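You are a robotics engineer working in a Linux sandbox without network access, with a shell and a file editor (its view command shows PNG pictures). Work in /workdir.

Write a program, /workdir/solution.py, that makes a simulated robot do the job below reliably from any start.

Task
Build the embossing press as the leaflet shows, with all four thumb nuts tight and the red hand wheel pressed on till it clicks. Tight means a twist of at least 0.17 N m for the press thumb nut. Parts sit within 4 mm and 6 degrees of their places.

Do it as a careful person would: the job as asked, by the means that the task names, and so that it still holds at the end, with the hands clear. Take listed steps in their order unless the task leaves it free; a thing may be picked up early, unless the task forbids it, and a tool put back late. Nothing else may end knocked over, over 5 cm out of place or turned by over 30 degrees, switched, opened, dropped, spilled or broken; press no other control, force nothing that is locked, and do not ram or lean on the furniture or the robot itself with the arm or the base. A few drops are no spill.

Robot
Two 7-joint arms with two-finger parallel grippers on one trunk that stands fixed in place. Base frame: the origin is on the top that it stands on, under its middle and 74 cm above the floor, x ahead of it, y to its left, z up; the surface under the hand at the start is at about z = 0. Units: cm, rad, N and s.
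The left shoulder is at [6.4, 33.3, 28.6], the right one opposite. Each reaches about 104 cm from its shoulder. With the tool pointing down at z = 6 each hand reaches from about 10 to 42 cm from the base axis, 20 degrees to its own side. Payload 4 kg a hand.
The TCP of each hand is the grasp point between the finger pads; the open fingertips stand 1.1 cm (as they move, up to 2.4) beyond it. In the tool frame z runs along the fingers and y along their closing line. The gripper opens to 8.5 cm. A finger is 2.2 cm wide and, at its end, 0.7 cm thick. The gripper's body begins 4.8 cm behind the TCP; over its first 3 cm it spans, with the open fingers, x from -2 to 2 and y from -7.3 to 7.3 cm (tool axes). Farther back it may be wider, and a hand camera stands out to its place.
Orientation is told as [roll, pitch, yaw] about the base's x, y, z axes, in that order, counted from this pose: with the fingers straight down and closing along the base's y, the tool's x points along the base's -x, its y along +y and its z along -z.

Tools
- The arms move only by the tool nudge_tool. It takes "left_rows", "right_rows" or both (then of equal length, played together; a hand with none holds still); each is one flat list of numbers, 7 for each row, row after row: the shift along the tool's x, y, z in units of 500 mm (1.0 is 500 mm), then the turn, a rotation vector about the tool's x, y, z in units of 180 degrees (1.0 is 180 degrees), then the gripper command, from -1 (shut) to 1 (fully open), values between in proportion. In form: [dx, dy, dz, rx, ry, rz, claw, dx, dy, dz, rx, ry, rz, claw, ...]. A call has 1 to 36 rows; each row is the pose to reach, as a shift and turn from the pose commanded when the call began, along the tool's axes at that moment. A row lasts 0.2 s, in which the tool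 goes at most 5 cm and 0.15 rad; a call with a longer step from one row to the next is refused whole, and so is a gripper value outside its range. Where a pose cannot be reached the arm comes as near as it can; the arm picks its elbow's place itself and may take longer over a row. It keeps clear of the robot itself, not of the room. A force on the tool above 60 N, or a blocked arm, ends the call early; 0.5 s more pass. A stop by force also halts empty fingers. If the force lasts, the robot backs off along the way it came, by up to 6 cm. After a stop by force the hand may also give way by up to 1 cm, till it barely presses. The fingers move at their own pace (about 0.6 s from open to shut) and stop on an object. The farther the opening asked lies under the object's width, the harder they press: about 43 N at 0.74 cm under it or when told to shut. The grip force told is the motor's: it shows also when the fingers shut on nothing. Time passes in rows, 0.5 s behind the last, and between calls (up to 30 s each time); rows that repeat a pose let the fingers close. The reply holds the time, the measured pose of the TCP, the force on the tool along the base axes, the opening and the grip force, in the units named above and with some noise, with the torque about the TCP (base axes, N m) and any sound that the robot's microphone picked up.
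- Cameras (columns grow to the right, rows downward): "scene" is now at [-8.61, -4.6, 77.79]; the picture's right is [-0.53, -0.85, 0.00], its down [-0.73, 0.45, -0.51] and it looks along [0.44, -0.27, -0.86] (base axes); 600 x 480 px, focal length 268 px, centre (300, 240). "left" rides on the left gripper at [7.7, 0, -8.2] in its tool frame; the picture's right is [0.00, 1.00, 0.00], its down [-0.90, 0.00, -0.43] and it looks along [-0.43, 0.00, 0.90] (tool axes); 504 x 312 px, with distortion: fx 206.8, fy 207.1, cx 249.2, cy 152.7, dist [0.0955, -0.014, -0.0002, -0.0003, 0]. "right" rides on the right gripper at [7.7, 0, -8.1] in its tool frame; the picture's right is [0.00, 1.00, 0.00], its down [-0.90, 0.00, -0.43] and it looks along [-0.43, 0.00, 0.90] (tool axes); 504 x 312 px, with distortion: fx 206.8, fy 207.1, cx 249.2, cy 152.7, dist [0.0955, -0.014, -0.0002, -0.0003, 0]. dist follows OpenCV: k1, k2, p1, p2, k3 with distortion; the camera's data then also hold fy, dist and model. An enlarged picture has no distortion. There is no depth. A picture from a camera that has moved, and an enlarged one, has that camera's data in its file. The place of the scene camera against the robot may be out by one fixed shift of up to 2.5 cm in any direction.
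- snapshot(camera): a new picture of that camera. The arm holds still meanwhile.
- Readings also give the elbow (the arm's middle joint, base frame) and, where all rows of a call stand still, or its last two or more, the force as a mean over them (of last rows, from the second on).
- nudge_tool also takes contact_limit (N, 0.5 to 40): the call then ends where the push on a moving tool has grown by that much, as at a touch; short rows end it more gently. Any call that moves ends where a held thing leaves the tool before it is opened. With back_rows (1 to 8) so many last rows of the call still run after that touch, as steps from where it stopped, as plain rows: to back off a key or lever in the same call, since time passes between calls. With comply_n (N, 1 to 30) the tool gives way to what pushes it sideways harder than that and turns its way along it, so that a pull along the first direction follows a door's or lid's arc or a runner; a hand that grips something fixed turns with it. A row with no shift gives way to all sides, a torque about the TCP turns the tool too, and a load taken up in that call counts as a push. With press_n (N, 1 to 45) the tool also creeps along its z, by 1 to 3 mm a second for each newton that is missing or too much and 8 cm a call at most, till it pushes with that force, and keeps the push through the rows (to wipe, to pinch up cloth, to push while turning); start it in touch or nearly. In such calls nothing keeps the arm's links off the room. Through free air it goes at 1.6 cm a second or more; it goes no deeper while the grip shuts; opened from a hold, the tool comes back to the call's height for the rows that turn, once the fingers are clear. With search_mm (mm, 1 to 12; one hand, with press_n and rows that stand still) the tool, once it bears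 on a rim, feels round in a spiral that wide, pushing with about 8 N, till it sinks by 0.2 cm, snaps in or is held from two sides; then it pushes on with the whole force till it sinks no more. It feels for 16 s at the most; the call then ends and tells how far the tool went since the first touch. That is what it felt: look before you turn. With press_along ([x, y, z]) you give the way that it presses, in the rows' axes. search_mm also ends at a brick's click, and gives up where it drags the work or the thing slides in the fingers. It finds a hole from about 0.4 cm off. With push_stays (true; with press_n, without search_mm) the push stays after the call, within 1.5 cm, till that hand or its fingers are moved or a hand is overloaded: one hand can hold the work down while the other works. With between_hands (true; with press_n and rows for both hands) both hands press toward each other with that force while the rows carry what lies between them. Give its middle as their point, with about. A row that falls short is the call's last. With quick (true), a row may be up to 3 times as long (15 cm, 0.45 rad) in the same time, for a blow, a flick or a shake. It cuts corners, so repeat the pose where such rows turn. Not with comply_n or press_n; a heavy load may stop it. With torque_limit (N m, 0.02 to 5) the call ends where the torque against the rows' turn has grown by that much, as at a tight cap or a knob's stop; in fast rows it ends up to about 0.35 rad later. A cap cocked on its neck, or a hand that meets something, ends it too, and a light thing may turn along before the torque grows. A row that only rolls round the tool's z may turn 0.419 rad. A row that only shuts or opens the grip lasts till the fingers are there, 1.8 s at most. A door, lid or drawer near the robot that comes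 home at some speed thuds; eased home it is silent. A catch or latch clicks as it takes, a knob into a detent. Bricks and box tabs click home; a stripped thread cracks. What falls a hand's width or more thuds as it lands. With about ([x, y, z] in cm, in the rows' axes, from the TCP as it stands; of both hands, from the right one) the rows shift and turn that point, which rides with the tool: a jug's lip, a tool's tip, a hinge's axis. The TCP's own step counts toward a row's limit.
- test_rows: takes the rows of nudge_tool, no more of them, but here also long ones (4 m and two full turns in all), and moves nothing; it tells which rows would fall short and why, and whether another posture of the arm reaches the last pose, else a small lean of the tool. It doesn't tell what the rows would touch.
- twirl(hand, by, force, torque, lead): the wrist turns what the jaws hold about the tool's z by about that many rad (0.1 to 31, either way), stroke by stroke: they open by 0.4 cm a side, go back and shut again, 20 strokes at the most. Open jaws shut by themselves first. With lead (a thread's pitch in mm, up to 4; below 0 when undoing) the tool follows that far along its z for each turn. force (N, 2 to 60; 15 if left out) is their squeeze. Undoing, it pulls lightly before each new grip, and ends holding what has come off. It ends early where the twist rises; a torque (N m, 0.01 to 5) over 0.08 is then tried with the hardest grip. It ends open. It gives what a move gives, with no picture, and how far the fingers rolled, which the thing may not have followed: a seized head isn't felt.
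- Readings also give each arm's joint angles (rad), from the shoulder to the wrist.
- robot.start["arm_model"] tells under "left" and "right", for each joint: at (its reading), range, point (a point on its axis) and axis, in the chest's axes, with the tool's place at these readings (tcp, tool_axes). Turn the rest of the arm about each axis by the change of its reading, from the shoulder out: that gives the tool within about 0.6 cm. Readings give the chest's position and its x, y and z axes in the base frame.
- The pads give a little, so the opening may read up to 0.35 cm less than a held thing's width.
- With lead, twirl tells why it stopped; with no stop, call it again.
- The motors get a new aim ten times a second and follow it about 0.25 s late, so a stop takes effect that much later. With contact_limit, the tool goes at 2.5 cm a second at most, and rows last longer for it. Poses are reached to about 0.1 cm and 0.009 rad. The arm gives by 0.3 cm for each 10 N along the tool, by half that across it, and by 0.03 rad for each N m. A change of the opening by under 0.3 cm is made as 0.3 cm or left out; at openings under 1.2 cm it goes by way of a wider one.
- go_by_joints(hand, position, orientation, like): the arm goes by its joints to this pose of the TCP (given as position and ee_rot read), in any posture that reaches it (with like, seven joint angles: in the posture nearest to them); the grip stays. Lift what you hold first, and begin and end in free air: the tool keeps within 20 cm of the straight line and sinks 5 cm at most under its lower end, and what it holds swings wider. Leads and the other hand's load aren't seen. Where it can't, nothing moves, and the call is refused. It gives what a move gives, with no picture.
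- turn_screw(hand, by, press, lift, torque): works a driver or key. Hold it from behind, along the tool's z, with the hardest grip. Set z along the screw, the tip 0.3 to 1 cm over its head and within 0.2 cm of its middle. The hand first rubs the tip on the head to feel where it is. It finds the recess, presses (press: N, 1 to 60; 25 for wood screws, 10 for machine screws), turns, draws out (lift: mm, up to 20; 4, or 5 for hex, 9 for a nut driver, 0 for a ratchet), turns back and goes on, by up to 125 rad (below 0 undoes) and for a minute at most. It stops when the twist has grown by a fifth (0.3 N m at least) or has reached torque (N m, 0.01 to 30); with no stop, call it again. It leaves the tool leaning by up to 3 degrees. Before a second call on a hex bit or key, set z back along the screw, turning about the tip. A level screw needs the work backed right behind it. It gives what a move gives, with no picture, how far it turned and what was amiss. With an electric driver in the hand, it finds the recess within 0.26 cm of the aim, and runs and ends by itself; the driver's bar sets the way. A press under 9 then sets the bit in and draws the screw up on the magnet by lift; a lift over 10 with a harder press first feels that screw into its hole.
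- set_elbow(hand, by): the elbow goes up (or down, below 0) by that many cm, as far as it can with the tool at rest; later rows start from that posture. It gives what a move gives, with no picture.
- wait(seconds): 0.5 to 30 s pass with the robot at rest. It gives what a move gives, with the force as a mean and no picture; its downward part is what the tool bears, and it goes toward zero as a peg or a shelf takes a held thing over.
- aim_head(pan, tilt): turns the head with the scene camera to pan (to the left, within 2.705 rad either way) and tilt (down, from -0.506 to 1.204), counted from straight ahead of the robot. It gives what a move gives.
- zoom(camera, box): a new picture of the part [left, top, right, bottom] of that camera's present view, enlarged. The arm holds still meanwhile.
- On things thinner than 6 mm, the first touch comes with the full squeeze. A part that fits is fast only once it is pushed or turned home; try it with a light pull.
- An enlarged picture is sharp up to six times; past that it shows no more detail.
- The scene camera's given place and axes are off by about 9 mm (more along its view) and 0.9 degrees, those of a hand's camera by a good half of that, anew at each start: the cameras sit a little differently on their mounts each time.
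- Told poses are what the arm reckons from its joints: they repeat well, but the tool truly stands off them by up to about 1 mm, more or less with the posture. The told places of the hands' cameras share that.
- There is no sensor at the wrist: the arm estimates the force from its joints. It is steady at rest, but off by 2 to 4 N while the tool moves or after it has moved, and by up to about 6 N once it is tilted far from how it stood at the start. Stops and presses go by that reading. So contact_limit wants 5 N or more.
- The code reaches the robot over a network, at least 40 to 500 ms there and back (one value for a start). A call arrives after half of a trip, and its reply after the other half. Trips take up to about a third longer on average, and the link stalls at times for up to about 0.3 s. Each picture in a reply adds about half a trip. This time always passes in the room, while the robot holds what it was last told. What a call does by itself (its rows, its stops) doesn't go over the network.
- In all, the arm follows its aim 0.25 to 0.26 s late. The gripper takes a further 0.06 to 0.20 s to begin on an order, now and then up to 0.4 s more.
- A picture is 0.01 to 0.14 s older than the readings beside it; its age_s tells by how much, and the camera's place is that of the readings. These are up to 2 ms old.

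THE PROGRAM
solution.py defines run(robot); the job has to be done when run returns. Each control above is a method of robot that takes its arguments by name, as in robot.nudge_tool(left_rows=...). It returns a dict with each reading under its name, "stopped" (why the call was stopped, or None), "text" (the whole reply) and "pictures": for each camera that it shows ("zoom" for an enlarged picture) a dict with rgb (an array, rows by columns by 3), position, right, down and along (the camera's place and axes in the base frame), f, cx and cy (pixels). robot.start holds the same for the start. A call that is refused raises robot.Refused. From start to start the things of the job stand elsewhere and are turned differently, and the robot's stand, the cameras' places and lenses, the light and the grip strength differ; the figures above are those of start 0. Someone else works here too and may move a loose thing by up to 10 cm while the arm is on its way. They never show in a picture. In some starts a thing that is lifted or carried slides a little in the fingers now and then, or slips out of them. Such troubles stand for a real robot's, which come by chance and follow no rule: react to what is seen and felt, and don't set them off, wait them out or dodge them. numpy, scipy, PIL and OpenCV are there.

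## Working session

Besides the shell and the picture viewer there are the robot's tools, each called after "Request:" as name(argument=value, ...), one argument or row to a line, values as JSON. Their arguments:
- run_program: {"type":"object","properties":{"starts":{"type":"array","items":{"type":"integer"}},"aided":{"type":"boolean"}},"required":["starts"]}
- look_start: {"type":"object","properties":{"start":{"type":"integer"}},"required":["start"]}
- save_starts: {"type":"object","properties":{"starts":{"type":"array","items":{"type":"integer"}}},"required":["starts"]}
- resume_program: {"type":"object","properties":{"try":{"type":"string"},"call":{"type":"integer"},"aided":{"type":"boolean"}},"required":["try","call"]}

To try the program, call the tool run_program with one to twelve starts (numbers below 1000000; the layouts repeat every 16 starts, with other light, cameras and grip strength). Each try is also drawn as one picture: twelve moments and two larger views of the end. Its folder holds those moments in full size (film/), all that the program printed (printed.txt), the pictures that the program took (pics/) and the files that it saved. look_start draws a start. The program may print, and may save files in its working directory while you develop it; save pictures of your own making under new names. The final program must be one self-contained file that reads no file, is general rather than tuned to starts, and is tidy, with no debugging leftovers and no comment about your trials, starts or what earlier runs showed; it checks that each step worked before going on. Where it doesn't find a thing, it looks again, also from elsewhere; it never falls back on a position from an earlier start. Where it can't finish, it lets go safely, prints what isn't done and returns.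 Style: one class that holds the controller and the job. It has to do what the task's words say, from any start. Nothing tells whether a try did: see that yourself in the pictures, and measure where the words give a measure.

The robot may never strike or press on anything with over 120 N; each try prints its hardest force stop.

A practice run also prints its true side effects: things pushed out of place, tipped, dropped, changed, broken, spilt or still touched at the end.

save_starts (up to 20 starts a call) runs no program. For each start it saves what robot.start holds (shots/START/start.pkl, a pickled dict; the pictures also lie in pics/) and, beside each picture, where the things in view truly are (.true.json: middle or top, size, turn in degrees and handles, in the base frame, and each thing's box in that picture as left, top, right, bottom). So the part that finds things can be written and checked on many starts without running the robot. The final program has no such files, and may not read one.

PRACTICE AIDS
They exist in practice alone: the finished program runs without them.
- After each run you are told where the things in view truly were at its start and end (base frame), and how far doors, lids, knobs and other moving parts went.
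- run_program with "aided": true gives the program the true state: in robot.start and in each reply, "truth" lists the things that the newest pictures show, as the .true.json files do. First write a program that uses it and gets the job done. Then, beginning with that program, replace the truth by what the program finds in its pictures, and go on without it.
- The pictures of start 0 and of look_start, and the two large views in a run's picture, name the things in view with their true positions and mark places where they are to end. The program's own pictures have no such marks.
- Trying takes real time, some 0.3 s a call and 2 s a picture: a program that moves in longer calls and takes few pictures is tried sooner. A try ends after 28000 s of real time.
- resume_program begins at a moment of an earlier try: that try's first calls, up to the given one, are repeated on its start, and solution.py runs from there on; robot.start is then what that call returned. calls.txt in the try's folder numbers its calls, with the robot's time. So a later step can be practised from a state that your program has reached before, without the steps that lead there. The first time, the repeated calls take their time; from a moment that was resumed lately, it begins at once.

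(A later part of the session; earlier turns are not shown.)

View /workdir/runs/020_start57/film.png

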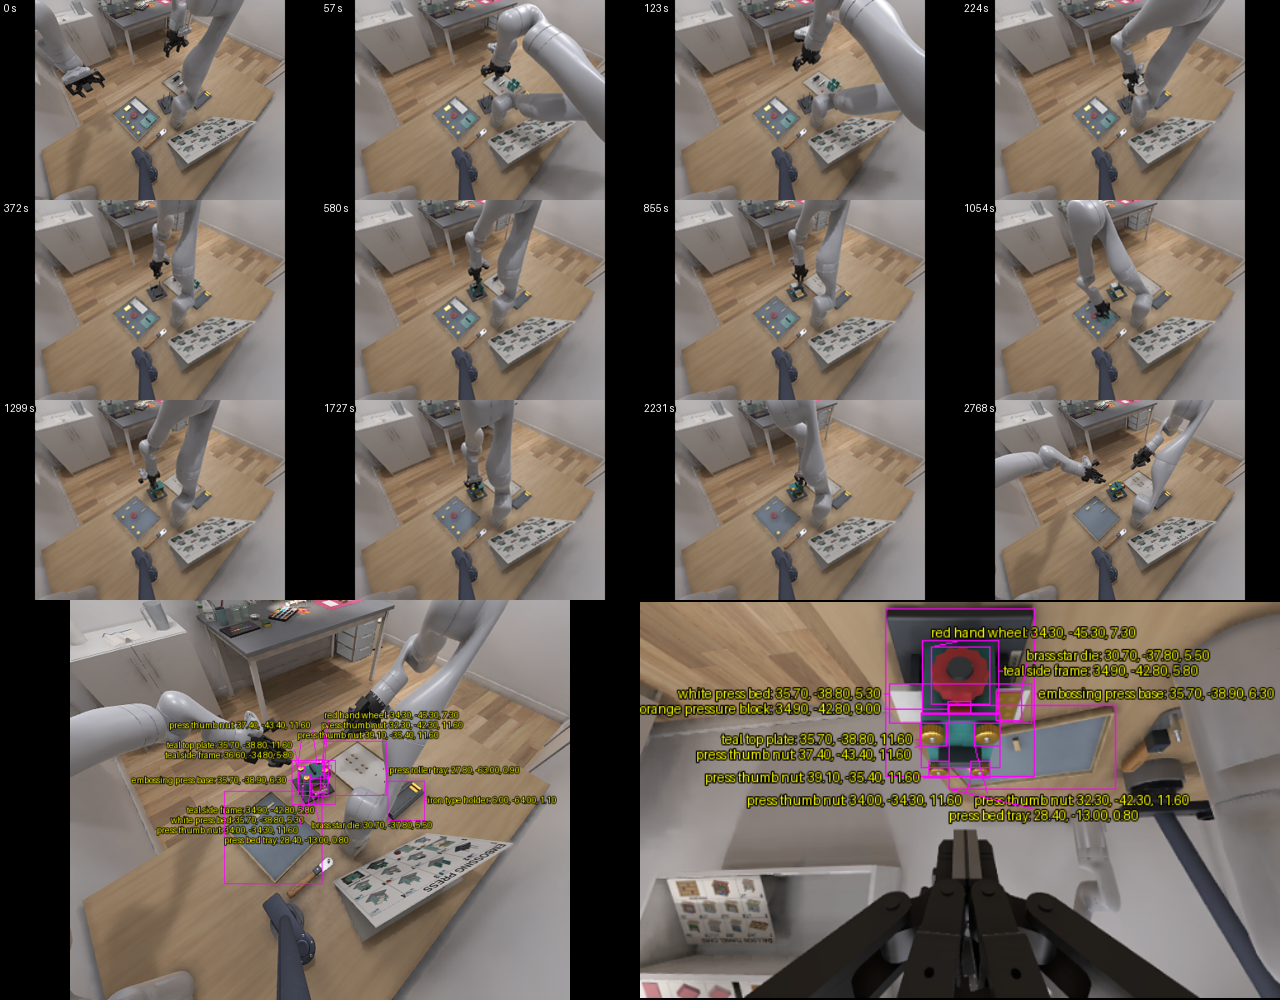

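```bash
cd /workdir && ls && wc -l src/*.py && cat mk.sh && ls runs | tail -30
```

```text
dev
mk.sh
pics
runs
shots
solution.py
src
src_v1
src_v2
start0
  196 src/a_geom.py
  130 src/b_parts.py
   98 src/c_kin.py
  297 src/d_vision.py
  125 src/e_steps.py
  792 src/f_job.py
 1638 total
#!/bin/bash
# usage: mk.sh ['CONFIG python'] [experiment file]
cd /workdir
cat src/a_geom.py src/b_parts.py src/c_kin.py src/d_vision.py src/e_steps.py src/f_job.py dev/harness.py > solution.py
echo "CONFIG.update($1)" >> solution.py
[ -n "$2" ] && cat $2 >> solution.py
python3 -c "import solution"
011_start1
011_start10
011_start4
012_start1
013_start1
014_start1
015_start1
016_start1
017_start1
018_start1
019_start48
019_start49
019_start50
019_start51
019_start52
019_start53
019_start54
019_start55
020_start56
020_start57
020_start58
020_start59
020_start60
020_start61
020_start62
020_start63
020_start64
020_start65
020_start66
020_start67
```

```bash
cd /workdir && cat src/f_job.py
```

```text
# ---------------------------------------------------------------- the controller and the job

HANDS = ("left", "right")
ROW_UNITS = np.array([50, 50, 50, np.pi, np.pi, np.pi])
SAFE_HEIGHT = 21.0
RIM_HEIGHT = 2.0
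TRIES = 8
NUT_TORQUE = 0.25
TAPS = np.r_[ring(0.07, 0, n=6)[[0, 3, 1, 4, 2, 5]], ring(0.15, 0, n=10), ring(0.24, 0, n=12)][:, :2]


class PressBuilder:
    """Finds the kit with a hand camera and builds the press step by step. A step that goes wrong raises
    RuntimeError and is then tried afresh."""

    def __init__(self, robot):
        self.robot, self.state = robot, robot.start
        chest = pose(self.state["chest position"], Rotation.from_matrix(np.transpose(self.state["chest axes"])).as_matrix())
        self.arms = {hand: arm_from(self.state["arm_model"][hand], chest) for hand in HANDS}
        self.opening = {hand: OPEN for hand in HANDS}
        scene = self.state["pictures"]["scene"]
        self.middle = scene["position"] - scene["along"] * scene["position"][2] / scene["along"][2]
        self.hand, self.helper = sorted(HANDS, key=lambda hand: apart(self.arms[hand].foot, self.middle))
        self.arm = self.arms[self.hand]
        self.foot = self.arm.foot * (1, 1, 0)
        first = self.state["pictures"][self.hand]
        self.optics = Record(f=first["f"], centre=np.array([first["cx"], first["cy"]]), dist=first["dist"],
                             size=np.array(first["rgb"].shape[1::-1]), mount=inv(self.tool()) @ camera_pose(first))
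        self.lens, self.wood, self.rounds = np.eye(4), None, []
        self.things, self.press, self.station = [], None, None
        self.held, self.grips, self.failed_grips, self.heard = None, None, [], ""

    # ------------------------------------------------------------ moving

    def order(self, name, **arguments):
        """Gives the robot an order; tells why it stopped early, if it did."""
        self.state = getattr(self.robot, name)(**arguments)
        self.heard += "".join(line for line in self.state["text"].splitlines() if line.startswith("heard"))
        if self.held and ("left the tool" in self.state["text"] or self.width() < self.grips.width - 0.7):
            thing, self.held = self.held, None
            thing.pose, thing.lost = self.tool() @ thing.in_hand, True
            raise RuntimeError(f"the {thing.name} slipped out of the fingers")
        return self.state["stopped"]

    def reading(self, name, hand=None):
        return np.array(self.state[f"{hand or self.hand}_{name}"], float)

    def width(self):
        return float(self.reading("grip_width"))

    def tool(self, hand=None):
        axes = Rotation.from_euler("xyz", self.reading("ee_rot", hand)).as_matrix()
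        return pose(self.reading("position", hand), axes) @ DOWN

    def follow(self, poses, hand=None, **feel):
        """Plays tool poses as rows. With options that feel for a touch, it tells whether there was one."""
        hand = hand or self.hand
        start, claw = self.tool(hand), 2 * self.opening[hand] / OPEN - 1
        while poses:
            steps = [vector_of(inv(start) @ T) for T in poses[:36]]
            rows = [np.r_[v / ROW_UNITS, claw] for v in itertools.takewhile(lambda v: v[3:] @ v[3:] < 8, steps)]
            stopped = self.order("nudge_tool", **{f"{hand}_rows": np.ravel(rows).tolist()}, **feel)
            if stopped and not feel:
                raise RuntimeError(stopped)
            if stopped:
                return True
            start, poses = poses[len(rows) - 1], poses[len(rows):]
        return False

    def move(self, goal, pace=3.0, hand=None, **feel):
        return self.follow(between(self.tool(hand), goal, pace) + [goal], hand, **feel)

    def glide(self, way, **options):
        return self.move(pose(way) @ self.tool(), **options)

    def settle(self, goal, pace=1.0):
        """Moves in free air, and corrects what is left over."""
        for _ in range(3):
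            self.move(goal, pace)
            miss = vector_of(inv(self.tool()) @ goal)
            if np.linalg.norm(miss[:3]) < 0.025 and np.linalg.norm(miss[3:]) < 0.003:
                break
        if np.linalg.norm(miss[:3]) > 0.3 or np.linalg.norm(miss[3:]) > 0.04:
            raise RuntimeError("the arm fell short of a pose")

    def jaws(self, opening, hand=None):
        self.opening[hand or self.hand] = opening
        self.follow([self.tool(hand)], hand)

    def rise(self, height, hand=None):
        here = self.tool(hand)
        if here[2, 3] < height - 0.3:
            self.move(shift(z=height - here[2, 3]) @ here, hand=hand)

    def travel(self, goal, then=(), hand=None, opening=None):
        """Goes up and over everything to a pose, in a posture that also suits the poses that follow."""
        hand = hand or self.hand
        arm, height = self.arms[hand], SAFE_HEIGHT
        if self.held:
            height += max(0, -(apply(self.held.in_hand, KINDS[self.held.name].shape.corners) @ self.tool()[2, :3]).min() - 2)
        above = shift(z=max(0, height - goal[2, 3])) @ goal
        cost, joints = postures(arm, [[above, goal, *then]])
        if np.isinf(cost[0]):
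            raise RuntimeError("a pose is out of reach")
        self.rise(height, hand)
        try:
            stopped = self.order("go_by_joints", hand=hand, position=above[:3, 3].tolist(), like=joints[0].tolist(),
                                 orientation=Rotation.from_matrix((above @ DOWN)[:3, :3]).as_euler("xyz").tolist())
        except self.robot.Refused:
            now = self.reading("joint angles", hand)
            route = max(routes(self.tool(hand), above), key=lambda poses: leeway(arm, now, poses))
            stopped = self.follow(along(route, 3.0) + [above], hand)
        if stopped or np.linalg.norm((self.tool(hand) - above)[:3, 3]) > 1.5:
            raise RuntimeError(stopped or "the arm did not arrive")
        if opening is not None:
            self.opening[hand] = opening
        self.move(goal, hand=hand)

    def headroom(self, poses):
        """How much higher each tool pose must be for the hand and its part to pass over everything."""
        shape = KINDS[self.held.name].shape
        body = np.r_[hand_shape(OPEN).points[::5], apply(self.held.in_hand, shape.points[::3])]
        points = body @ poses[:, :3, :3].transpose(0, 2, 1) + poses[:, None, :3, 3]
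        ground = np.full(points.shape[:2], RIM_HEIGHT)
        for thing in self.things:
            if thing is not self.held:
                level = on_table(thing.pose)
                p = apply(inv(level), points)[..., :2]
                for solid in joined([(KINDS[thing.name].shape, inv(level) @ thing.pose)]).solids:
                    over = ((p > solid.low[:2] - 1.8) & (p < solid.high[:2] + 1.8)).all(axis=-1)
                    ground[over] = np.maximum(ground[over], solid.high[2])
        return (ground + 1.0 - points[..., 2]).max(axis=1)

    def carry(self, goal):
        """Brings the held part to a tool pose, no higher than the things on the way ask for."""
        thing, start = self.held, self.tool()
        if self.glide(1.5 * Z, pace=0.5, contact_limit=13):
            self.move(start, pace=0.5)
            thing.lost = True
            self.let_go(6 * Z)
            raise RuntimeError(f"the {thing.name} is stuck")
        for poses in routes(self.tool(), goal):
            needed, k = poses[:, 2, 3] + self.headroom(poses), np.arange(len(poses))
            poses[:, 2, 3] = (needed - 2.5 * np.maximum(np.abs(k[:, None] - k) - 1, 0)).max(axis=1)
            if leeway(self.arm, self.reading("joint angles"), poses) > 0.05:
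                first = 0 if poses[0, 2, 3] > self.tool()[2, 3] else 1
                self.follow(along([self.tool(), *poses[first:], goal], 3.0) + [goal])
                return
        self.travel(goal)

    # ------------------------------------------------------------ seeing

    def look(self, points):
        """A picture from the working hand, enlarged to hold the points."""
        optics = self.optics
        p = apply(inv(self.tool() @ optics.mount @ self.lens), points)
        xy = p[:, :2] / np.maximum(p[:, 2:], 0.5)
        r2 = np.minimum((xy ** 2).sum(axis=1, keepdims=True), 2.5)
        pixels = xy * (1 + optics.dist[0] * r2 + optics.dist[1] * r2 ** 2) * optics.f + optics.centre
        low, high = np.clip([pixels.min(axis=0) - 8, pixels.max(axis=0) + 8], 0, optics.size)
        half = optics.size / 2 * max(0.2, *(high - low) / optics.size)
        middle = np.clip((low + high) / 2, half, optics.size - half)
        reply = self.robot.zoom(camera=self.hand, box=np.rint([*middle - half, *middle + half]).astype(int).tolist())
        picture = reply["pictures"]["zoom"]
        if self.wood is None:
            self.wood = wood_colour(picture["rgb"])
        view = make_view(picture, self.lens, self.wood, [(hand_shape(round(min(OPEN, self.width()), 1)), self.tool())])
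        view.tool = view.told @ inv(optics.mount)
        return view

    def look_at(self, target, distance, radius, blockers=(), unlike=()):
        """Brings the camera over a place, past the blockers and away from the views unlike, and takes a picture that
        wide around it. Gives None if the place is out of reach."""
        eye = self.optics.mount
        axes = [(turn(Z, yaw) @ turn(Y, 0.445 - lean) @ DOWN)[:3, :3] for lean in (0.1, 0.3, 0.55) for yaw in ALL_ROUND]
        eyes = np.array([target - distance * R @ eye[:3, 2] for R in axes])
        poses = [pose(place - R @ eye[:3, 3], R) for place, R in zip(eyes, axes)]
        cost, joints = postures(self.arm, [[T] for T in poses])
        cost += 0.2 * np.abs(joints - self.reading("joint angles")).max(axis=1) + np.repeat([0, 0.2, 1], len(ALL_ROUND))
        for view in unlike:
            cost += 3 * np.exp(-(apart(eyes, view.camera[:3, 3]) / 14) ** 2)
        for shape, T in blockers:
            cost += [3 * hidden(shape, T, place, target + ring(1.5, 0, n=6)).mean() for place in eyes]
        if np.isinf(cost.min()):
            return None
        self.travel(poses[cost.argmin()], opening=OPEN)
        return self.look(target + ring(radius, 0))

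    def model(self, thing):
        """What a thing looks like now: the base goes with the firm parts that are built on it."""
        if thing is not self.press:
            return KINDS[thing.name]
        firm = [(KINDS[t.name].shape, t.seat.pose) for t in self.things if t.seat and t.name in FIRM]
        return Record(**{**vars(KINDS["base"]), "shape": joined(firm)})

    def around(self, thing, place=None):
        """The shapes and poses of the other things near a thing, or near a place."""
        place = middle_of(thing) if place is None else place
        return [(KINDS[t.name].shape, t.pose) for t in self.things
                if t is not thing and not t.lost and apart(middle_of(t), place) < 22
                and not (thing is self.press and t.seat and t.name in FIRM)]

    def set_pose(self, thing, T):
        """Notes where a thing is; what is built on the base goes with it."""
        thing.pose = T
        if thing is self.press:
            for other in self.things:
                if other.seat:
                    other.pose = T @ other.seat.pose

    def in_work_area(self, places):
        return (apart(places, self.foot) > 9) & (apart(places, self.middle) < 65) & (places[:, 0] > 0)

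    def sweep(self):
        """Places from which the whole work area is seen."""
        bearing = np.arctan2(*(self.middle - self.foot)[1::-1])
        return [self.foot + turn(Z, bearing + a)[:3, 0] * r for r in (33, 55) for a in (0, -0.8, 0.8, -1.5, 1.5)]

    def note(self, view, names):
        """Spots parts of these kinds in their trays, and keeps the likeliest sightings that do not overlap."""
        seen = [t for t in self.things if t.name in names]
        kept = [t for t in self.things if t.name not in names]
        for name in names:
            for fit in spot(view, KINDS[name], shift(z=KINDS[name].rest), self.in_work_area, NEEDED[name] + 2):
                seen.append(new_thing(name, fit.pose, fit.score))
        for thing in sorted(seen, key=lambda t: -t.score + 0.3 * (t.name == "nut")):
            if (thing.score > 0.7 and self.count(thing.name, kept) < NEEDED[thing.name]
                    and not any(covers(t, thing) or covers(thing, t) for t in kept)):
                kept.append(thing)
        self.things = kept

    def count(self, name, things=None):
        return sum(t.name == name for t in (self.things if things is None else things))

    def survey(self, names, first):
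        """Looks over the table, from the first places on, until all parts of these kinds have been seen."""
        for k, target in enumerate([*first, *self.sweep()[:5]]):
            wanted = [name for name in names if k < len(first) or self.count(name) < NEEDED[name]]
            view = self.look_at(target * (1, 1, 0), 40, 20) if wanted else None
            if view:
                self.note(view, wanted)

    def sightings(self, thing, view, levels, area):
        """The likeliest poses of a thing in a view, however it lies on tops at these levels, leaving out what is
        known to be something else."""
        part = self.model(thing)
        known = [(outline_of(t.name), t.pose) for t in self.things
                 if t is not thing and not t.lost and KINDS[t.name].colour == part.colour]

        def free(places):
            return area(places) & in_sight(view, places, known)

        fits = [fit for level in levels for lie in part.lies for fit in spot(view, part, shift(z=level) @ lie, free, 2)]
        return sorted(fits, key=lambda fit: -fit.score)

    def examine(self, thing, guess):
        """Looks at a place from two sides and gives the best fit of the thing there, level or leaning."""
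        part, middle = self.model(thing), centre_of(thing.name, guess)
        corners, blockers, views = apply(guess, part.shape.corners), self.around(thing, middle), []
        for _ in range(2):
            views.append(self.look_at(middle, 30, np.linalg.norm(corners - middle, axis=1).max() + 2.5, blockers, views))
            if views[-1] is None:
                return None
        guesses = [guess] + [fit.pose for view in views for fit in
                             self.sightings(thing, view, [corners[:, 2].min()], lambda p: apart(p, middle) < 3.5)[:4]]
        fits = [fit_pose(views, part, T, (0.5, 0.5, 0.6, lean, lean, 0.1), blockers=blockers)
                for T in guesses for lean in (0, 0.15)]
        best = fits[np.argmax([fit.evidence for fit in fits] * np.tile([1, 0.85], len(guesses)))]
        if thing.name == "die":
            best.pose = max(best.pose, best.pose @ shift(z=0.4) @ turn(X, np.pi), key=lambda T: star_evidence(views, T))
        return best

    def find(self, thing):
        """Looks for a thing that was moved or has fallen: at its last place, round it, and then all over the table."""
        def guesses():
            yield thing.pose
            views = []
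< truncated lines 280-491 >
...ht; where the hand cannot lean that way, it moves the part to where it can."""
        place = pose(self.spare_place())
        fallen = angle_between(thing.pose[:3, 2], Z)
        for angle in (min(fallen, 1.7), min(fallen, QUARTER), 0.0):
            def options():
                grips, turned = turning_grips(thing.name, thing.pose, angle)
                ends = [place @ turn(Z, yaw) @ turned for yaw in ALL_ROUND]
                return grips, [[shift(z=4) @ T, T] for T in ends if angle or T[:3, 2] @ (self.foot - T[:3, 3]) > -1]

            if self.plan(thing, *options()):
                self.put_down(self.take(thing, options()[0], lambda: options()[1])[-1])
                return
        raise RuntimeError(f"the fallen {thing.name} is out of reach")

    # ------------------------------------------------------------ building in

    def tool_for(self, place, height):
        """The tool pose that holds the part this high over its seat."""
        return self.press.pose @ place @ shift(z=height) @ inv(self.held.in_hand)

    def height_over(self, place):
        return (inv(self.press.pose @ place) @ self.tool() @ self.held.in_hand)[2, 3]

    def lower(self, target, taps):
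        """Lowers the held part into its seat. Where it catches, it taps round for the way. Tells if it got home."""
        axes = (self.press.pose @ target.pose)[:3, :3]
        caught, left, last = np.inf, iter(()), np.zeros(2)
        while True:
            self.glide(-(self.height_over(target.pose) + 0.45) * axes[:, 2], pace=0.15, contact_limit=7)
            height = self.height_over(target.pose)
            if height < target.home:
                return True
            if height < caught - 0.3:
                caught, left, last = height, iter(taps), np.zeros(2)
            tap = next(left, None)
            self.glide(0.15 * axes[:, 2], pace=0.15)
            if tap is None:
                return False
            self.glide(axes[:, :2] @ (tap - last))
            last = tap

    def aim(self, target, height):
        """Looks at the held part and the press, and brings the part to that height over its seat."""
        view = self.observe()
        if view and target.name == "die":
            bed = self.track_bed(view)
            target.pose = min(twins("die", bed.seat.pose @ POCKET), key=lambda T: np.abs(T - target.pose).max())
        if view:
            self.settle(self.tool_for(target.pose, height))
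        return view is not None

    def insert(self, thing, target):
        """Takes an upright part and puts it into its seat."""
        top = target.entry + 1.5
        if thing.name != "wheel":
            top = max(top, PRESS_HEIGHT + 0.6 - target.pose[2, 3] - KINDS[thing.name].shape.corners[:, 2].min())
        path = self.take(thing, GRIPS[thing.name], lambda: [[T @ shift(z=top), T] for T in
                                                            twins(thing.name, self.press.pose @ target.pose)])
        target = seat(thing.name, inv(self.press.pose) @ path[-1], target.entry, target.home)
        way_out, self.heard = path[-1][:3, 2], ""
        self.carry(self.tool_for(target.pose, top))
        seen, height = top < target.entry + 2 or self.aim(target, target.entry + 0.8), target.entry + 0.3
        for taps in (TAPS[:6], TAPS[:16], TAPS):
            seen = seen and self.aim(target, height)
            if seen and self.lower(target, taps):
                thing.seat, thing.pose = target, self.press.pose @ target.pose
                self.let_go(6 * way_out)
                return
            height = self.height_over(target.pose) + 0.15
        self.glide((top - self.height_over(target.pose)) * way_out, pace=0.7)
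        self.failed_grips.append(thing.origin @ inv(thing.in_hand))
        raise RuntimeError(f"the {thing.name} did not go in" if seen else f"the {thing.name} or the press was not seen")

    def fit_part(self, target):
        """Builds in the nearest loose part of the seat's kind, wherever and however it lies, and gives that part."""
        place = self.press.pose @ target.pose
        mates = [t for t in self.things if t.name == target.name]
        for thing in mates:
            if thing.seat and apart(thing.pose[:3, 3], place[:3, 3]) < 1:
                return thing
        thing = min((t for t in mates if not t.seat), key=lambda t: apart(middle_of(t), place[:3, 3]) - 100 * t.lost)
        for _ in range(6):
            if thing.lost:
                self.find(thing)
            aside, height, angle = misfit(thing.name, thing.pose, place)
            if aside < 0.3 and -0.4 < height < target.home and angle < 0.09:
                thing.seat = Record(**vars(target))
                return thing
            if thing.pose[2, 2] > 0.88:
                self.insert(thing, target)
                self.inspect(thing)
                return thing
            self.turn_over(thing)
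        raise RuntimeError(f"the {thing.name} could not be set upright")

    def centre_bed(self):
        """Checks that the bed still lies in the middle of the press, and slides it back if not."""
        for _ in range(3):
            view = self.look_at(self.press.pose[:3, 3] + 6 * Z, 28, 9)
            if not self.track_press(view):
                raise RuntimeError("the press is not where it was")
            bed = self.track_bed(view)
            next(t for t in self.things if t.name == "die").seat.pose = bed.seat.pose @ POCKET
            off = bed.seat.pose[1, 3]
            if abs(off) < 0.2:
                return
            self.reach(bed, GRIPS["bed"], lambda: [[bed.pose]])
            self.jaws(0)
            self.glide(-off * self.press.pose[:3, 1], pace=0.1, contact_limit=15)
            self.jaws(GRIPS["bed"].opening)
            self.glide(6 * Z)
            bed.seat.pose[1, 3] = 0
            self.set_pose(self.press, self.press.pose)
        raise RuntimeError("the bed does not stay in the middle")

    def fit_nut(self, target):
        """Puts a nut on its rod and spins it down till the twist is reached."""
        nut, grips = self.fit_part(target), GRIPS["nut"]
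        holds = [target.pose @ shift(z=0.4) @ G for G in grips.poses]
        cost, joints = postures(self.arm, [[self.press.pose @ H] for H in holds])
        hold = holds[np.argmin(cost + 0.1 * np.abs(joints - self.reading("joint angles")).max(axis=1))]
        self.travel(shift(z=6) @ self.press.pose @ hold, [self.press.pose @ hold], opening=grips.opening)
        if not self.track_press(self.look(padded(corners_of(self.press), 0.5))):
            raise RuntimeError("the press is not where it was")
        goal = self.press.pose @ hold
        self.settle(shift(z=2.5) @ goal, pace=2)
        if self.move(goal, pace=0.5, contact_limit=8):
            raise RuntimeError("the fingers met something beside the nut")
        for _ in range(7):
            self.move(flat(*goal[:3, 3], yaw_of(self.tool() @ DOWN)) @ DOWN)
            stopped = self.order("twirl", hand=self.hand, by=31, force=15, torque=NUT_TORQUE, lead=1.0)
            if stopped:
                break
        self.glide(6 * Z)
        if self.inspect(nut) > 0.25 or "rose to the torque" not in (stopped or ""):
            raise RuntimeError("the nut is not down and tight")

    def fit_wheel(self, target):
        """Puts the wheel on its shaft, backs the press with the other hand and pushes on the cap till it clicks."""
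        self.fit_part(target)
        T = self.press.pose
        out = T[:3, 0]
        leaning = (turn(Y, np.pi / 4) @ DOWN)[:3, :3]
        back, front = turn(Z, np.pi)[:3, :3] @ leaning, leaning @ turn(Z, np.pi)[:3, :3]
        brace = T @ pose((-4.8, 0, 7.6) - back @ (1.1, 0, tip_length(4.5)), back)
        push = T @ pose((8.15, 0, 7.3) - front @ (-1.1, 0, tip_length(0)), front)
        if np.abs(self.tool() - push)[:3, :3].max() > 0.3 or self.tool()[2, 3] > 15:
            self.travel(pose(5 * out) @ push, [push])
        self.jaws(0)
        self.travel(pose(-3 * out) @ brace, [brace], self.helper, opening=4.5)
        self.move(pose(-0.6 * out) @ brace, 1, self.helper)
        self.move(pose(0.8 * out) @ brace, 0.1, self.helper, contact_limit=8)
        self.settle(pose(1.2 * out) @ push)
        self.glide(-2.2 * out, pace=0.12, contact_limit=7)
        for force in (26, 34, 42):
            self.follow([self.tool()] * 12, press_n=force, press_along=(-out @ self.tool()[:3, :3]).tolist())
            if self.clicked():
                break
        self.move(pose(5 * out) @ push, 1)
        self.move(pose(-4 * out) @ brace, 1, self.helper)
        if not self.clicked():
            self.press.lost = True
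            raise RuntimeError("the wheel did not click")

    def clicked(self):
        return "snap" in self.heard or "click" in self.heard

    # ------------------------------------------------------------ setting up

    def choose_station(self, view):
        """A free place between the parts where the hand can work straight down, the wheel's side facing away
        from the helping arm."""
        here = self.press.pose[:3, 3]
        ground = np.array(grid(np.arange(-30, 30, 0.5), np.arange(-30, 30, 0.5), [0.6])) + here
        seen = in_sight(view, ground, [(make_shape([box(8.2, 8, (0, 14))]), self.press.pose)])
        taken = ground[seen & (sample(cv2.blur(view.colours["wood"], (5, 5)), project(view, ground)) < 0.2)]
        places = np.array(grid(np.arange(-18, 18.5), np.arange(-18, 18.5), [0])) + here
        room = KDTree(taken[:, :2]).query(places[:, :2])[0]
        cost = (8 * np.maximum(10.8 - room, 0) + np.maximum(12.5 - room, 0) + 0.1 * apart(places, here)
                + 2 * np.maximum(30 - apart(places, self.foot), 0)
                + outside_of(np.vstack([corners_of(t) for t in self.things]), places))
        best = places[cost.argmin()]
        side = np.cross(Z, best - self.foot)
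        side *= np.sign(side @ (best - self.arms[self.helper].foot))
        return flat(*best, np.arctan2(side[1], side[0]))

    def at_station(self):
        aside, _, angle = misfit("base", self.press.pose, self.station)
        return aside < 1.5 and angle < 0.15

    def shift_base(self):
        """Takes the base by a wall and brings it toward the station, turning it as far as one grip allows."""
        def ends(share):
            T = self.press.pose
            angle = share * wrap(yaw_of(self.station) - yaw_of(T))
            return [[flat(*T[:3, 3] + (self.station - T)[:3, 3] * min(1, 2 * s), yaw_of(T) + angle * s)
                     for s in np.linspace(0, 1, 7)]]

        for hold, share in (("wall faces", 1), ("wall faces", 0.6), ("wall faces", 0.3), ("wall ends", 0)):
            if self.plan(self.press, GRIPS[hold], ends(share), 16):
                break
        path = self.take(self.press, GRIPS[hold], lambda: ends(share), 16)
        lift = shift(z=0.8 if share else 0.1)
        self.follow(along([self.tool()] + [lift @ T @ inv(self.press.in_hand) for T in path], 0.8, 0.06))
        self.set_base_down()
        self.recheck(self.press)

    def set_base_down(self):
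        T = self.tool() @ self.press.in_hand
        self.glide(-T[2, 3] * Z, pace=0.2, contact_limit=18)
        self.set_pose(self.press, on_table(T))
        self.let_go(-13 * self.tool()[:3, 2])

    def find_base(self):
        """Clears the other arm away, finds the base from high up and gauges the camera on it."""
        for hand in HANDS:
            self.rise(30, hand)
        foot = self.arms[self.helper].foot
        self.travel(flat(foot[0] + 35, foot[1], 32, QUARTER) @ DOWN, hand=self.helper)
        self.things, self.press = [], None
        self.note(self.look_at(self.middle, 45, 60), ["base"])
        self.survey(["base"], [])
        base = self.things[0] if self.things else new_thing("base", pose(self.middle), 0)
        if not self.things:
            self.find(base)
        self.things, self.press, base.seat = [base], base, seat("base", np.eye(4))
        self.calibrate()

    def find_parts(self):
        """Finds all loose parts, looks closely at the doubtful ones, and chooses where to build."""
        self.things = [self.press]
        wide = self.look_at(self.press.pose[:3, 3], 45, 40)
        self.note(wide, ["frame", "block", "top plate", "wheel"])
        groups = [[middle_of(t) for t in self.things if t.name in group]
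                  for group in (("frame", "block"), ("top plate", "wheel"))]
        self.things = [self.press]
        self.survey(list(KINDS)[1:], [np.mean(group, axis=0) for group in groups if group])
        for name in KINDS:
            self.things += [new_thing(name, pose(self.middle + 20 * Z), 0) for _ in range(NEEDED[name] - self.count(name))]
        for thing in self.things[1:]:
            thing.lost = thing.score < 0.85
        for thing in self.things:
            if thing.lost:
                self.find(thing)
        self.station = self.choose_station(wide)

    def set_up_base(self):
        """Puts the base where both hands can work on it."""
        for _ in range(6):
            if not self.at_station():
                self.shift_base()
            if self.at_station():
                self.calibrate()
                if self.at_station():
                    return
        raise RuntimeError("the base could not be set up")

    # ------------------------------------------------------------ the job

    def clear_hands(self):
        """Puts back what is held and lifts both hands clear."""
        if self.held and self.held is self.press:
            self.set_base_down()
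        elif self.held:
            self.put_down(self.held.origin)
        for hand in HANDS:
            self.rise(25, hand)

    def attempt(self, job):
        """Does one step, starting afresh after each setback; tells whether it worked."""
        for k in range(TRIES):
            try:
                if k:
                    self.clear_hands()
                    if self.press and self.press.lost:
                        self.find(self.press)
                job()
                return True
            except (RuntimeError, ValueError, self.robot.Refused) as setback:
                print(f"Setback: {setback}.")
        return False

    def steps(self):
        yield "find the base", self.find_base
        yield "find the parts", self.find_parts
        yield "set up the base", self.set_up_base
        for target in SEATS:
            job = {"nut": self.fit_nut, "wheel": self.fit_wheel}.get(target.name, self.fit_part)
            yield f"fit the {target.name}", functools.partial(job, target)
            if target.name == "drive roller":
                yield "centre the bed", self.centre_bed

    def build(self):
        todo = list(self.steps())
        while todo and self.attempt(todo[0][1]):
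            todo.pop(0)
        self.attempt(self.clear_hands)
        print("Not done: " + ", ".join(title for title, job in todo) + "." if todo else "The press is built.")


def run(robot):
    PressBuilder(robot).build()
```

```bash
cd /workdir && sed -n 272,495p src/f_job.py
```

```text
            best.pose = max(best.pose, best.pose @ shift(z=0.4) @ turn(X, np.pi), key=lambda T: star_evidence(views, T))
        return best

    def find(self, thing):
        """Looks for a thing that was moved or has fallen: at its last place, round it, and then all over the table."""
        def guesses():
            yield thing.pose
            views = []
            for target in [middle_of(thing)] * 2 + self.sweep():
                view = self.look_at(target * (1, 1, 0), 40, 22, unlike=views[-1:])
                if view:
                    views.append(view)
                    fits = self.sightings(thing, view, [0.4], self.in_work_area)
                    if self.press and thing is not self.press:
                        fits += self.sightings(thing, view, [5.8, 11], lambda p: apart(p, self.press.pose[:3, 3]) < 7)
                    yield from [fit.pose for fit in sorted(fits, key=lambda fit: -fit.score)[:3] if fit.score > 0.55]

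        fits, visited = [], []
        for guess in guesses():
            if sum(np.linalg.norm(centre_of(thing.name, guess) - place) < 2 for place in visited) < 2:
                visited.append(centre_of(thing.name, guess))
                fits += filter(None, [self.examine(thing, guess)])
                if fits and fits[-1].trust > 0.85:
                    break
        best = max(fits, key=lambda fit: fit.trust, default=None)
        if best is None or best.trust < 0.68:
            raise RuntimeError(f"the {thing.name} was not found")
        T = settled(thing.name, best.pose)
        if thing is self.press:
            T = min(on_table(T), on_table(T) @ turn(Z, np.pi), key=lambda T: abs(wrap(yaw_of(T) - yaw_of(thing.pose))))
        self.set_pose(thing, T)
        thing.lost = False

    def calibrate(self):
        """Circles the camera over the base: that gives the camera's true mounting, and the base's pose."""
        base, T = KINDS["base"], self.press.pose
        out = unit(T[:3, 3] - self.foot)
        middle = self.foot + out * max(23, apart(T[:3, 3], self.foot))
        outline = np.r_[box(8.2, 8, (-0.5, -0.5)), [(*rod, 14) for rod in RODS]]
        views, label = [], 0.0
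        for roll, aside in ((-2.2, 0), (-0.75, 0), (0.75, 0), (2.2, 0), (0.3, 7), (-0.3, -7)):
            x, y, _ = middle + aside * np.cross(Z, out)
            self.travel(flat(x, y, 24, np.arctan2(out[1], out[0]) + np.pi + roll) @ DOWN, opening=OPEN)
            view = self.look(apply(T, outline))
            fit = max((fit_pose([view], base, T @ turn(Z, a), (1, 1, 0.6, 0.02, 0.02, 0.06))
                       for a in ((0,) if views else (0, QUARTER))), key=lambda fit: fit.score)
            fit = fit_pose([view], base, fit.pose, (0.5, 0.5, 0.5, 0.03, 0.03, 0.03), search=False)
            if fit.trust > 0.8:
                views.append((view.told, inv(view.camera) @ fit.pose))
                label += label_evidence(view, fit.pose) - label_evidence(view, fit.pose @ turn(Z, np.pi))
                T = on_table(fit.pose)
        lens, T, error = calibration(self.rounds + [views]) if len(views) >= 4 else (None, None, np.inf)
        if error > 0.003:
            self.press.lost = True
            raise RuntimeError("the base was not seen well")
        self.lens = lens
        self.rounds.append(views)
        self.set_pose(self.press, T @ turn(Z, np.pi * (label < 0)))

    def recheck(self, thing):
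        """A close look at a loose thing from where the hand is."""
        part = self.model(thing)
        view = self.look(padded(corners_of(thing), 1.2))
        turns = np.arange(4 // part.repeats if part.repeats and thing.pose[2, 2] > 0.99 and not thing.seat else 1)
        spin = 0.1 if part.repeats or abs(thing.pose[2, 2]) < 0.99 else 0
        fit = max((fit_pose([view], part, thing.pose @ turn(Z, k * QUARTER), (0.7, 0.7, 0, 0, 0, spin),
                            blockers=self.around(thing)) for k in turns), key=lambda fit: fit.score)
        if fit.trust < 0.68:
            thing.lost = True
            raise RuntimeError(f"the {thing.name} is not where it was")
        self.set_pose(thing, fit.pose)

    def track_press(self, view):
        """Brings the press's pose up to date from a view; tells whether the press was seen."""
        T = self.press.pose
        fit = track([view], self.model(self.press), T, (0.2, 0.2, 0.05, 0.002, 0.002, 0.02), T @ shift(z=10),
                    self.around(self.press))
        self.press.lost = fit.support < 0.5
        if not self.press.lost:
            self.set_pose(self.press, on_table(fit.pose, 10))
        return not self.press.lost

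    def track_bed(self, view):
        """Brings up to date how the bed lies in the press, where it is free to slide."""
        bed = next(t for t in self.things if t.name == "bed")
        fit = track([view], KINDS["bed"], bed.pose, (0.05, 0.2, 0, 0, 0, 0.005), self.press.pose, self.around(bed))
        if fit.support > 0.5:
            bed.pose, bed.seat.pose = fit.pose, inv(self.press.pose) @ fit.pose
        return bed

    def observe(self):
        """Measures, in one picture, how the held part sits in the fingers and where the press stands. Gives the
        view if both were seen."""
        thing = self.held
        thing.pose = self.tool() @ thing.in_hand
        view = self.look(padded(np.r_[corners_of(thing), corners_of(self.press)], 0.5))
        pads = view.tool @ shift(z=tip_length(self.grips.width) - 0.6)
        fit = track([view], KINDS[thing.name], view.tool @ thing.in_hand, (0.2, 0.05, 0.2, 0.005, 0.04, 0.005), pads,
                    self.around(thing))
        if fit.trust < 0.55:
            return None
        thing.pose, thing.in_hand = fit.pose, inv(view.tool) @ fit.pose
        return view if self.track_press(view) else None

    def inspect(self, thing):
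        """Looks at a part that is built in; gives its height over its seat."""
        view = self.look(padded(corners_of(thing), 1.0))
        fit = track([view], KINDS[thing.name], thing.pose, (0.15, 0.15, 0.3, 0.02, 0.02, 0.02), None, self.around(thing))
        aside, height, angle = misfit(thing.name, fit.pose, thing.pose)
        if fit.trust < 0.55 or aside > 0.45 or abs(height) > thing.seat.home + 0.35 or angle > 0.1:
            thing.seat, thing.lost = None, True
            raise RuntimeError(f"the {thing.name} was not seen in its seat")
        return height

    # ------------------------------------------------------------ taking and putting down

    def plan(self, thing, grips, ends, back=9):
        """Chooses how to hold a thing, so that it can be taken and brought through one of the lists of poses.
        Gives the tool's pose in the thing's frame and that list, or None."""
        picks = [thing.pose @ G for G in grips.poses]
        if not picks:
            return None
        fingers = hand_shape(round(grips.opening, 1))
        pick_cost, pick_joints = postures(self.arm, [[T @ shift(z=-back), T, shift(z=4) @ T] for T in picks])
        pick_cost += [10 * (1 + T[2, 2]) + 3 * sum(np.abs(T - F).max() < 0.3 for F in self.failed_grips) for T in picks]
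        end_cost, end_joints = postures(self.arm, [[T @ G for T in path] for G in grips.poses for path in ends])
        cost = pick_cost[:, None] + end_cost.reshape(len(picks), -1)
        cost += 0.05 * np.abs(end_joints.reshape(len(picks), -1, 7) - pick_joints[:, None]).sum(axis=2)

        def gap(T, place, others, backs):
            """The room round the hand at T, and that far back from it, with the thing at that place."""
            floor = min(apply(place, KINDS[thing.name].shape.corners)[:, 2].min(), 1.4)
            if T[2, 2] > -0.62 or apply(T, hand_shape(round(grips.width, 1)).corners)[:, 2].min() < floor:
                return -np.inf
            return min((clearance(fingers, T @ shift(z=-s), *other) for other in others for s in backs), default=5)

        pick_gap = functools.cache(lambda i: gap(picks[i], thing.pose, self.around(thing), (0, 3, 6)))
        least, best = np.inf, None
        for i, j in zip(*np.unravel_index(np.argsort(cost, axis=None), cost.shape)):
            if cost[i, j] >= least:
                break
            end, room = ends[j][-1], pick_gap(i)
            others = [o for o in self.around(thing, end[:3, 3]) if thing.name != "die" or o[0] is not KINDS["bed"].shape]
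            if room >= 0:
                room = min(room, gap(end @ grips.poses[i], end, others, [0]))
            total = cost[i, j] + 8 * max(0, 0.4 - room) + 20 * (room <= 0)
            if total < least:
                least, best = total, (grips.poses[i], ends[j])
        return best

    def reach(self, thing, grips, ends, back=9):
        """Looks closely at a thing and brings the open jaws round it. Gives the chosen list of poses."""
        for _ in range(3):
            choice = self.plan(thing, grips, ends(), back)
            if choice is None:
                raise RuntimeError(f"the {thing.name} is out of reach")
            (G, path), expected = choice, thing.pose
            self.travel(expected @ G @ shift(z=-back), [expected @ G], opening=OPEN)
            self.recheck(thing)
            change = vector_of(inv(expected) @ thing.pose)
            if np.linalg.norm(change[:3]) < 1.0 and np.linalg.norm(change[3:]) < 0.2:
                break
        goal = thing.pose @ G
        self.opening[self.hand] = grips.opening
        self.settle(goal @ shift(z=3.5 - back), pace=2)
        if not self.move(goal, pace=0.5, contact_limit=8):
            self.settle(goal)
        elif (inv(goal) @ self.tool())[2, 3] > -0.3:
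            self.glide(0.1 * Z)
        else:
            self.give_up_grip(thing, goal, "the fingers met something on the way to")
        return path

    def give_up_grip(self, thing, goal, why):
        self.failed_grips.append(goal)
        thing.lost = True
        self.move(self.tool() @ shift(z=-6), pace=1.5)
        raise RuntimeError(f"{why} the {thing.name}")

    def take(self, thing, grips, ends, back=9):
        """Grips a thing so that it can go through one of the lists of poses, and gives that list."""
        path = self.reach(thing, grips, ends, back)
        self.jaws(0)
        if abs(self.width() - grips.width) > 0.45:
            self.jaws(grips.opening)
            self.give_up_grip(thing, self.tool(), "the jaws missed")
        thing.in_hand, thing.origin = inv(self.tool()) @ thing.pose, thing.pose
        self.held, self.grips = thing, grips
        return path

    def let_go(self, away):
        self.held = None
        self.jaws(self.grips.opening)
        self.glide(away)

    def put_down(self, T):
        """Sets the held part down, by feel, at about pose T."""
        thing = self.held
        self.carry(shift(z=1.2) @ T @ inv(thing.in_hand))
        self.glide(-2.2 * Z, pace=0.15, contact_limit=6)
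        self.glide(0.1 * Z)
        thing.pose = self.tool() @ thing.in_hand
        thing.lost = True
        self.let_go(-7 * self.tool()[:3, 2])

    def spare_place(self):
        """A bare spot among the things of the job, far enough from the arm's foot for a leaning hand."""
        view = self.look_at(self.press.pose[:3, 3], 45, 40)
        pixels = np.argwhere(edge_maps(view, 0).max(axis=0) > 0.15)[:, ::-1]
        outline = np.vstack([corners_of(t) for t in self.things] + [arm.foot for arm in self.arms.values()])
        places = np.array(grid(np.arange(-40, 41.0), np.arange(-40, 41.0), [0.6])) + self.press.pose[:3, 3]
        places = places[(outside_of(outline, places) == 0) & inside(view, project(view, places), 25)]
        clutter = np.vstack([ground_points(view, pixels, 0.6)] + [corners_of(t) for t in self.things])
        room = KDTree(clutter[:, :2]).query(places[:, :2])[0]
        cost = (0.5 * np.maximum(30 - apart(places, self.foot), 0) + 0.2 * np.maximum(apart(places, self.foot) - 45, 0)
                + 0.5 * np.maximum(20 - apart(places, self.press.pose[:3, 3]), 0) - np.minimum(room, 8))
        return places[cost.argmin()]

    def turn_over(self, thing):
        """Turns a fallen part toward upright; where the hand cannot lean that way, it moves the part to where it can."""
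        place = pose(self.spare_place())
        fallen = angle_between(thing.pose[:3, 2], Z)
        for angle in (min(fallen, 1.7), min(fallen, QUARTER), 0.0):
            def options():
```

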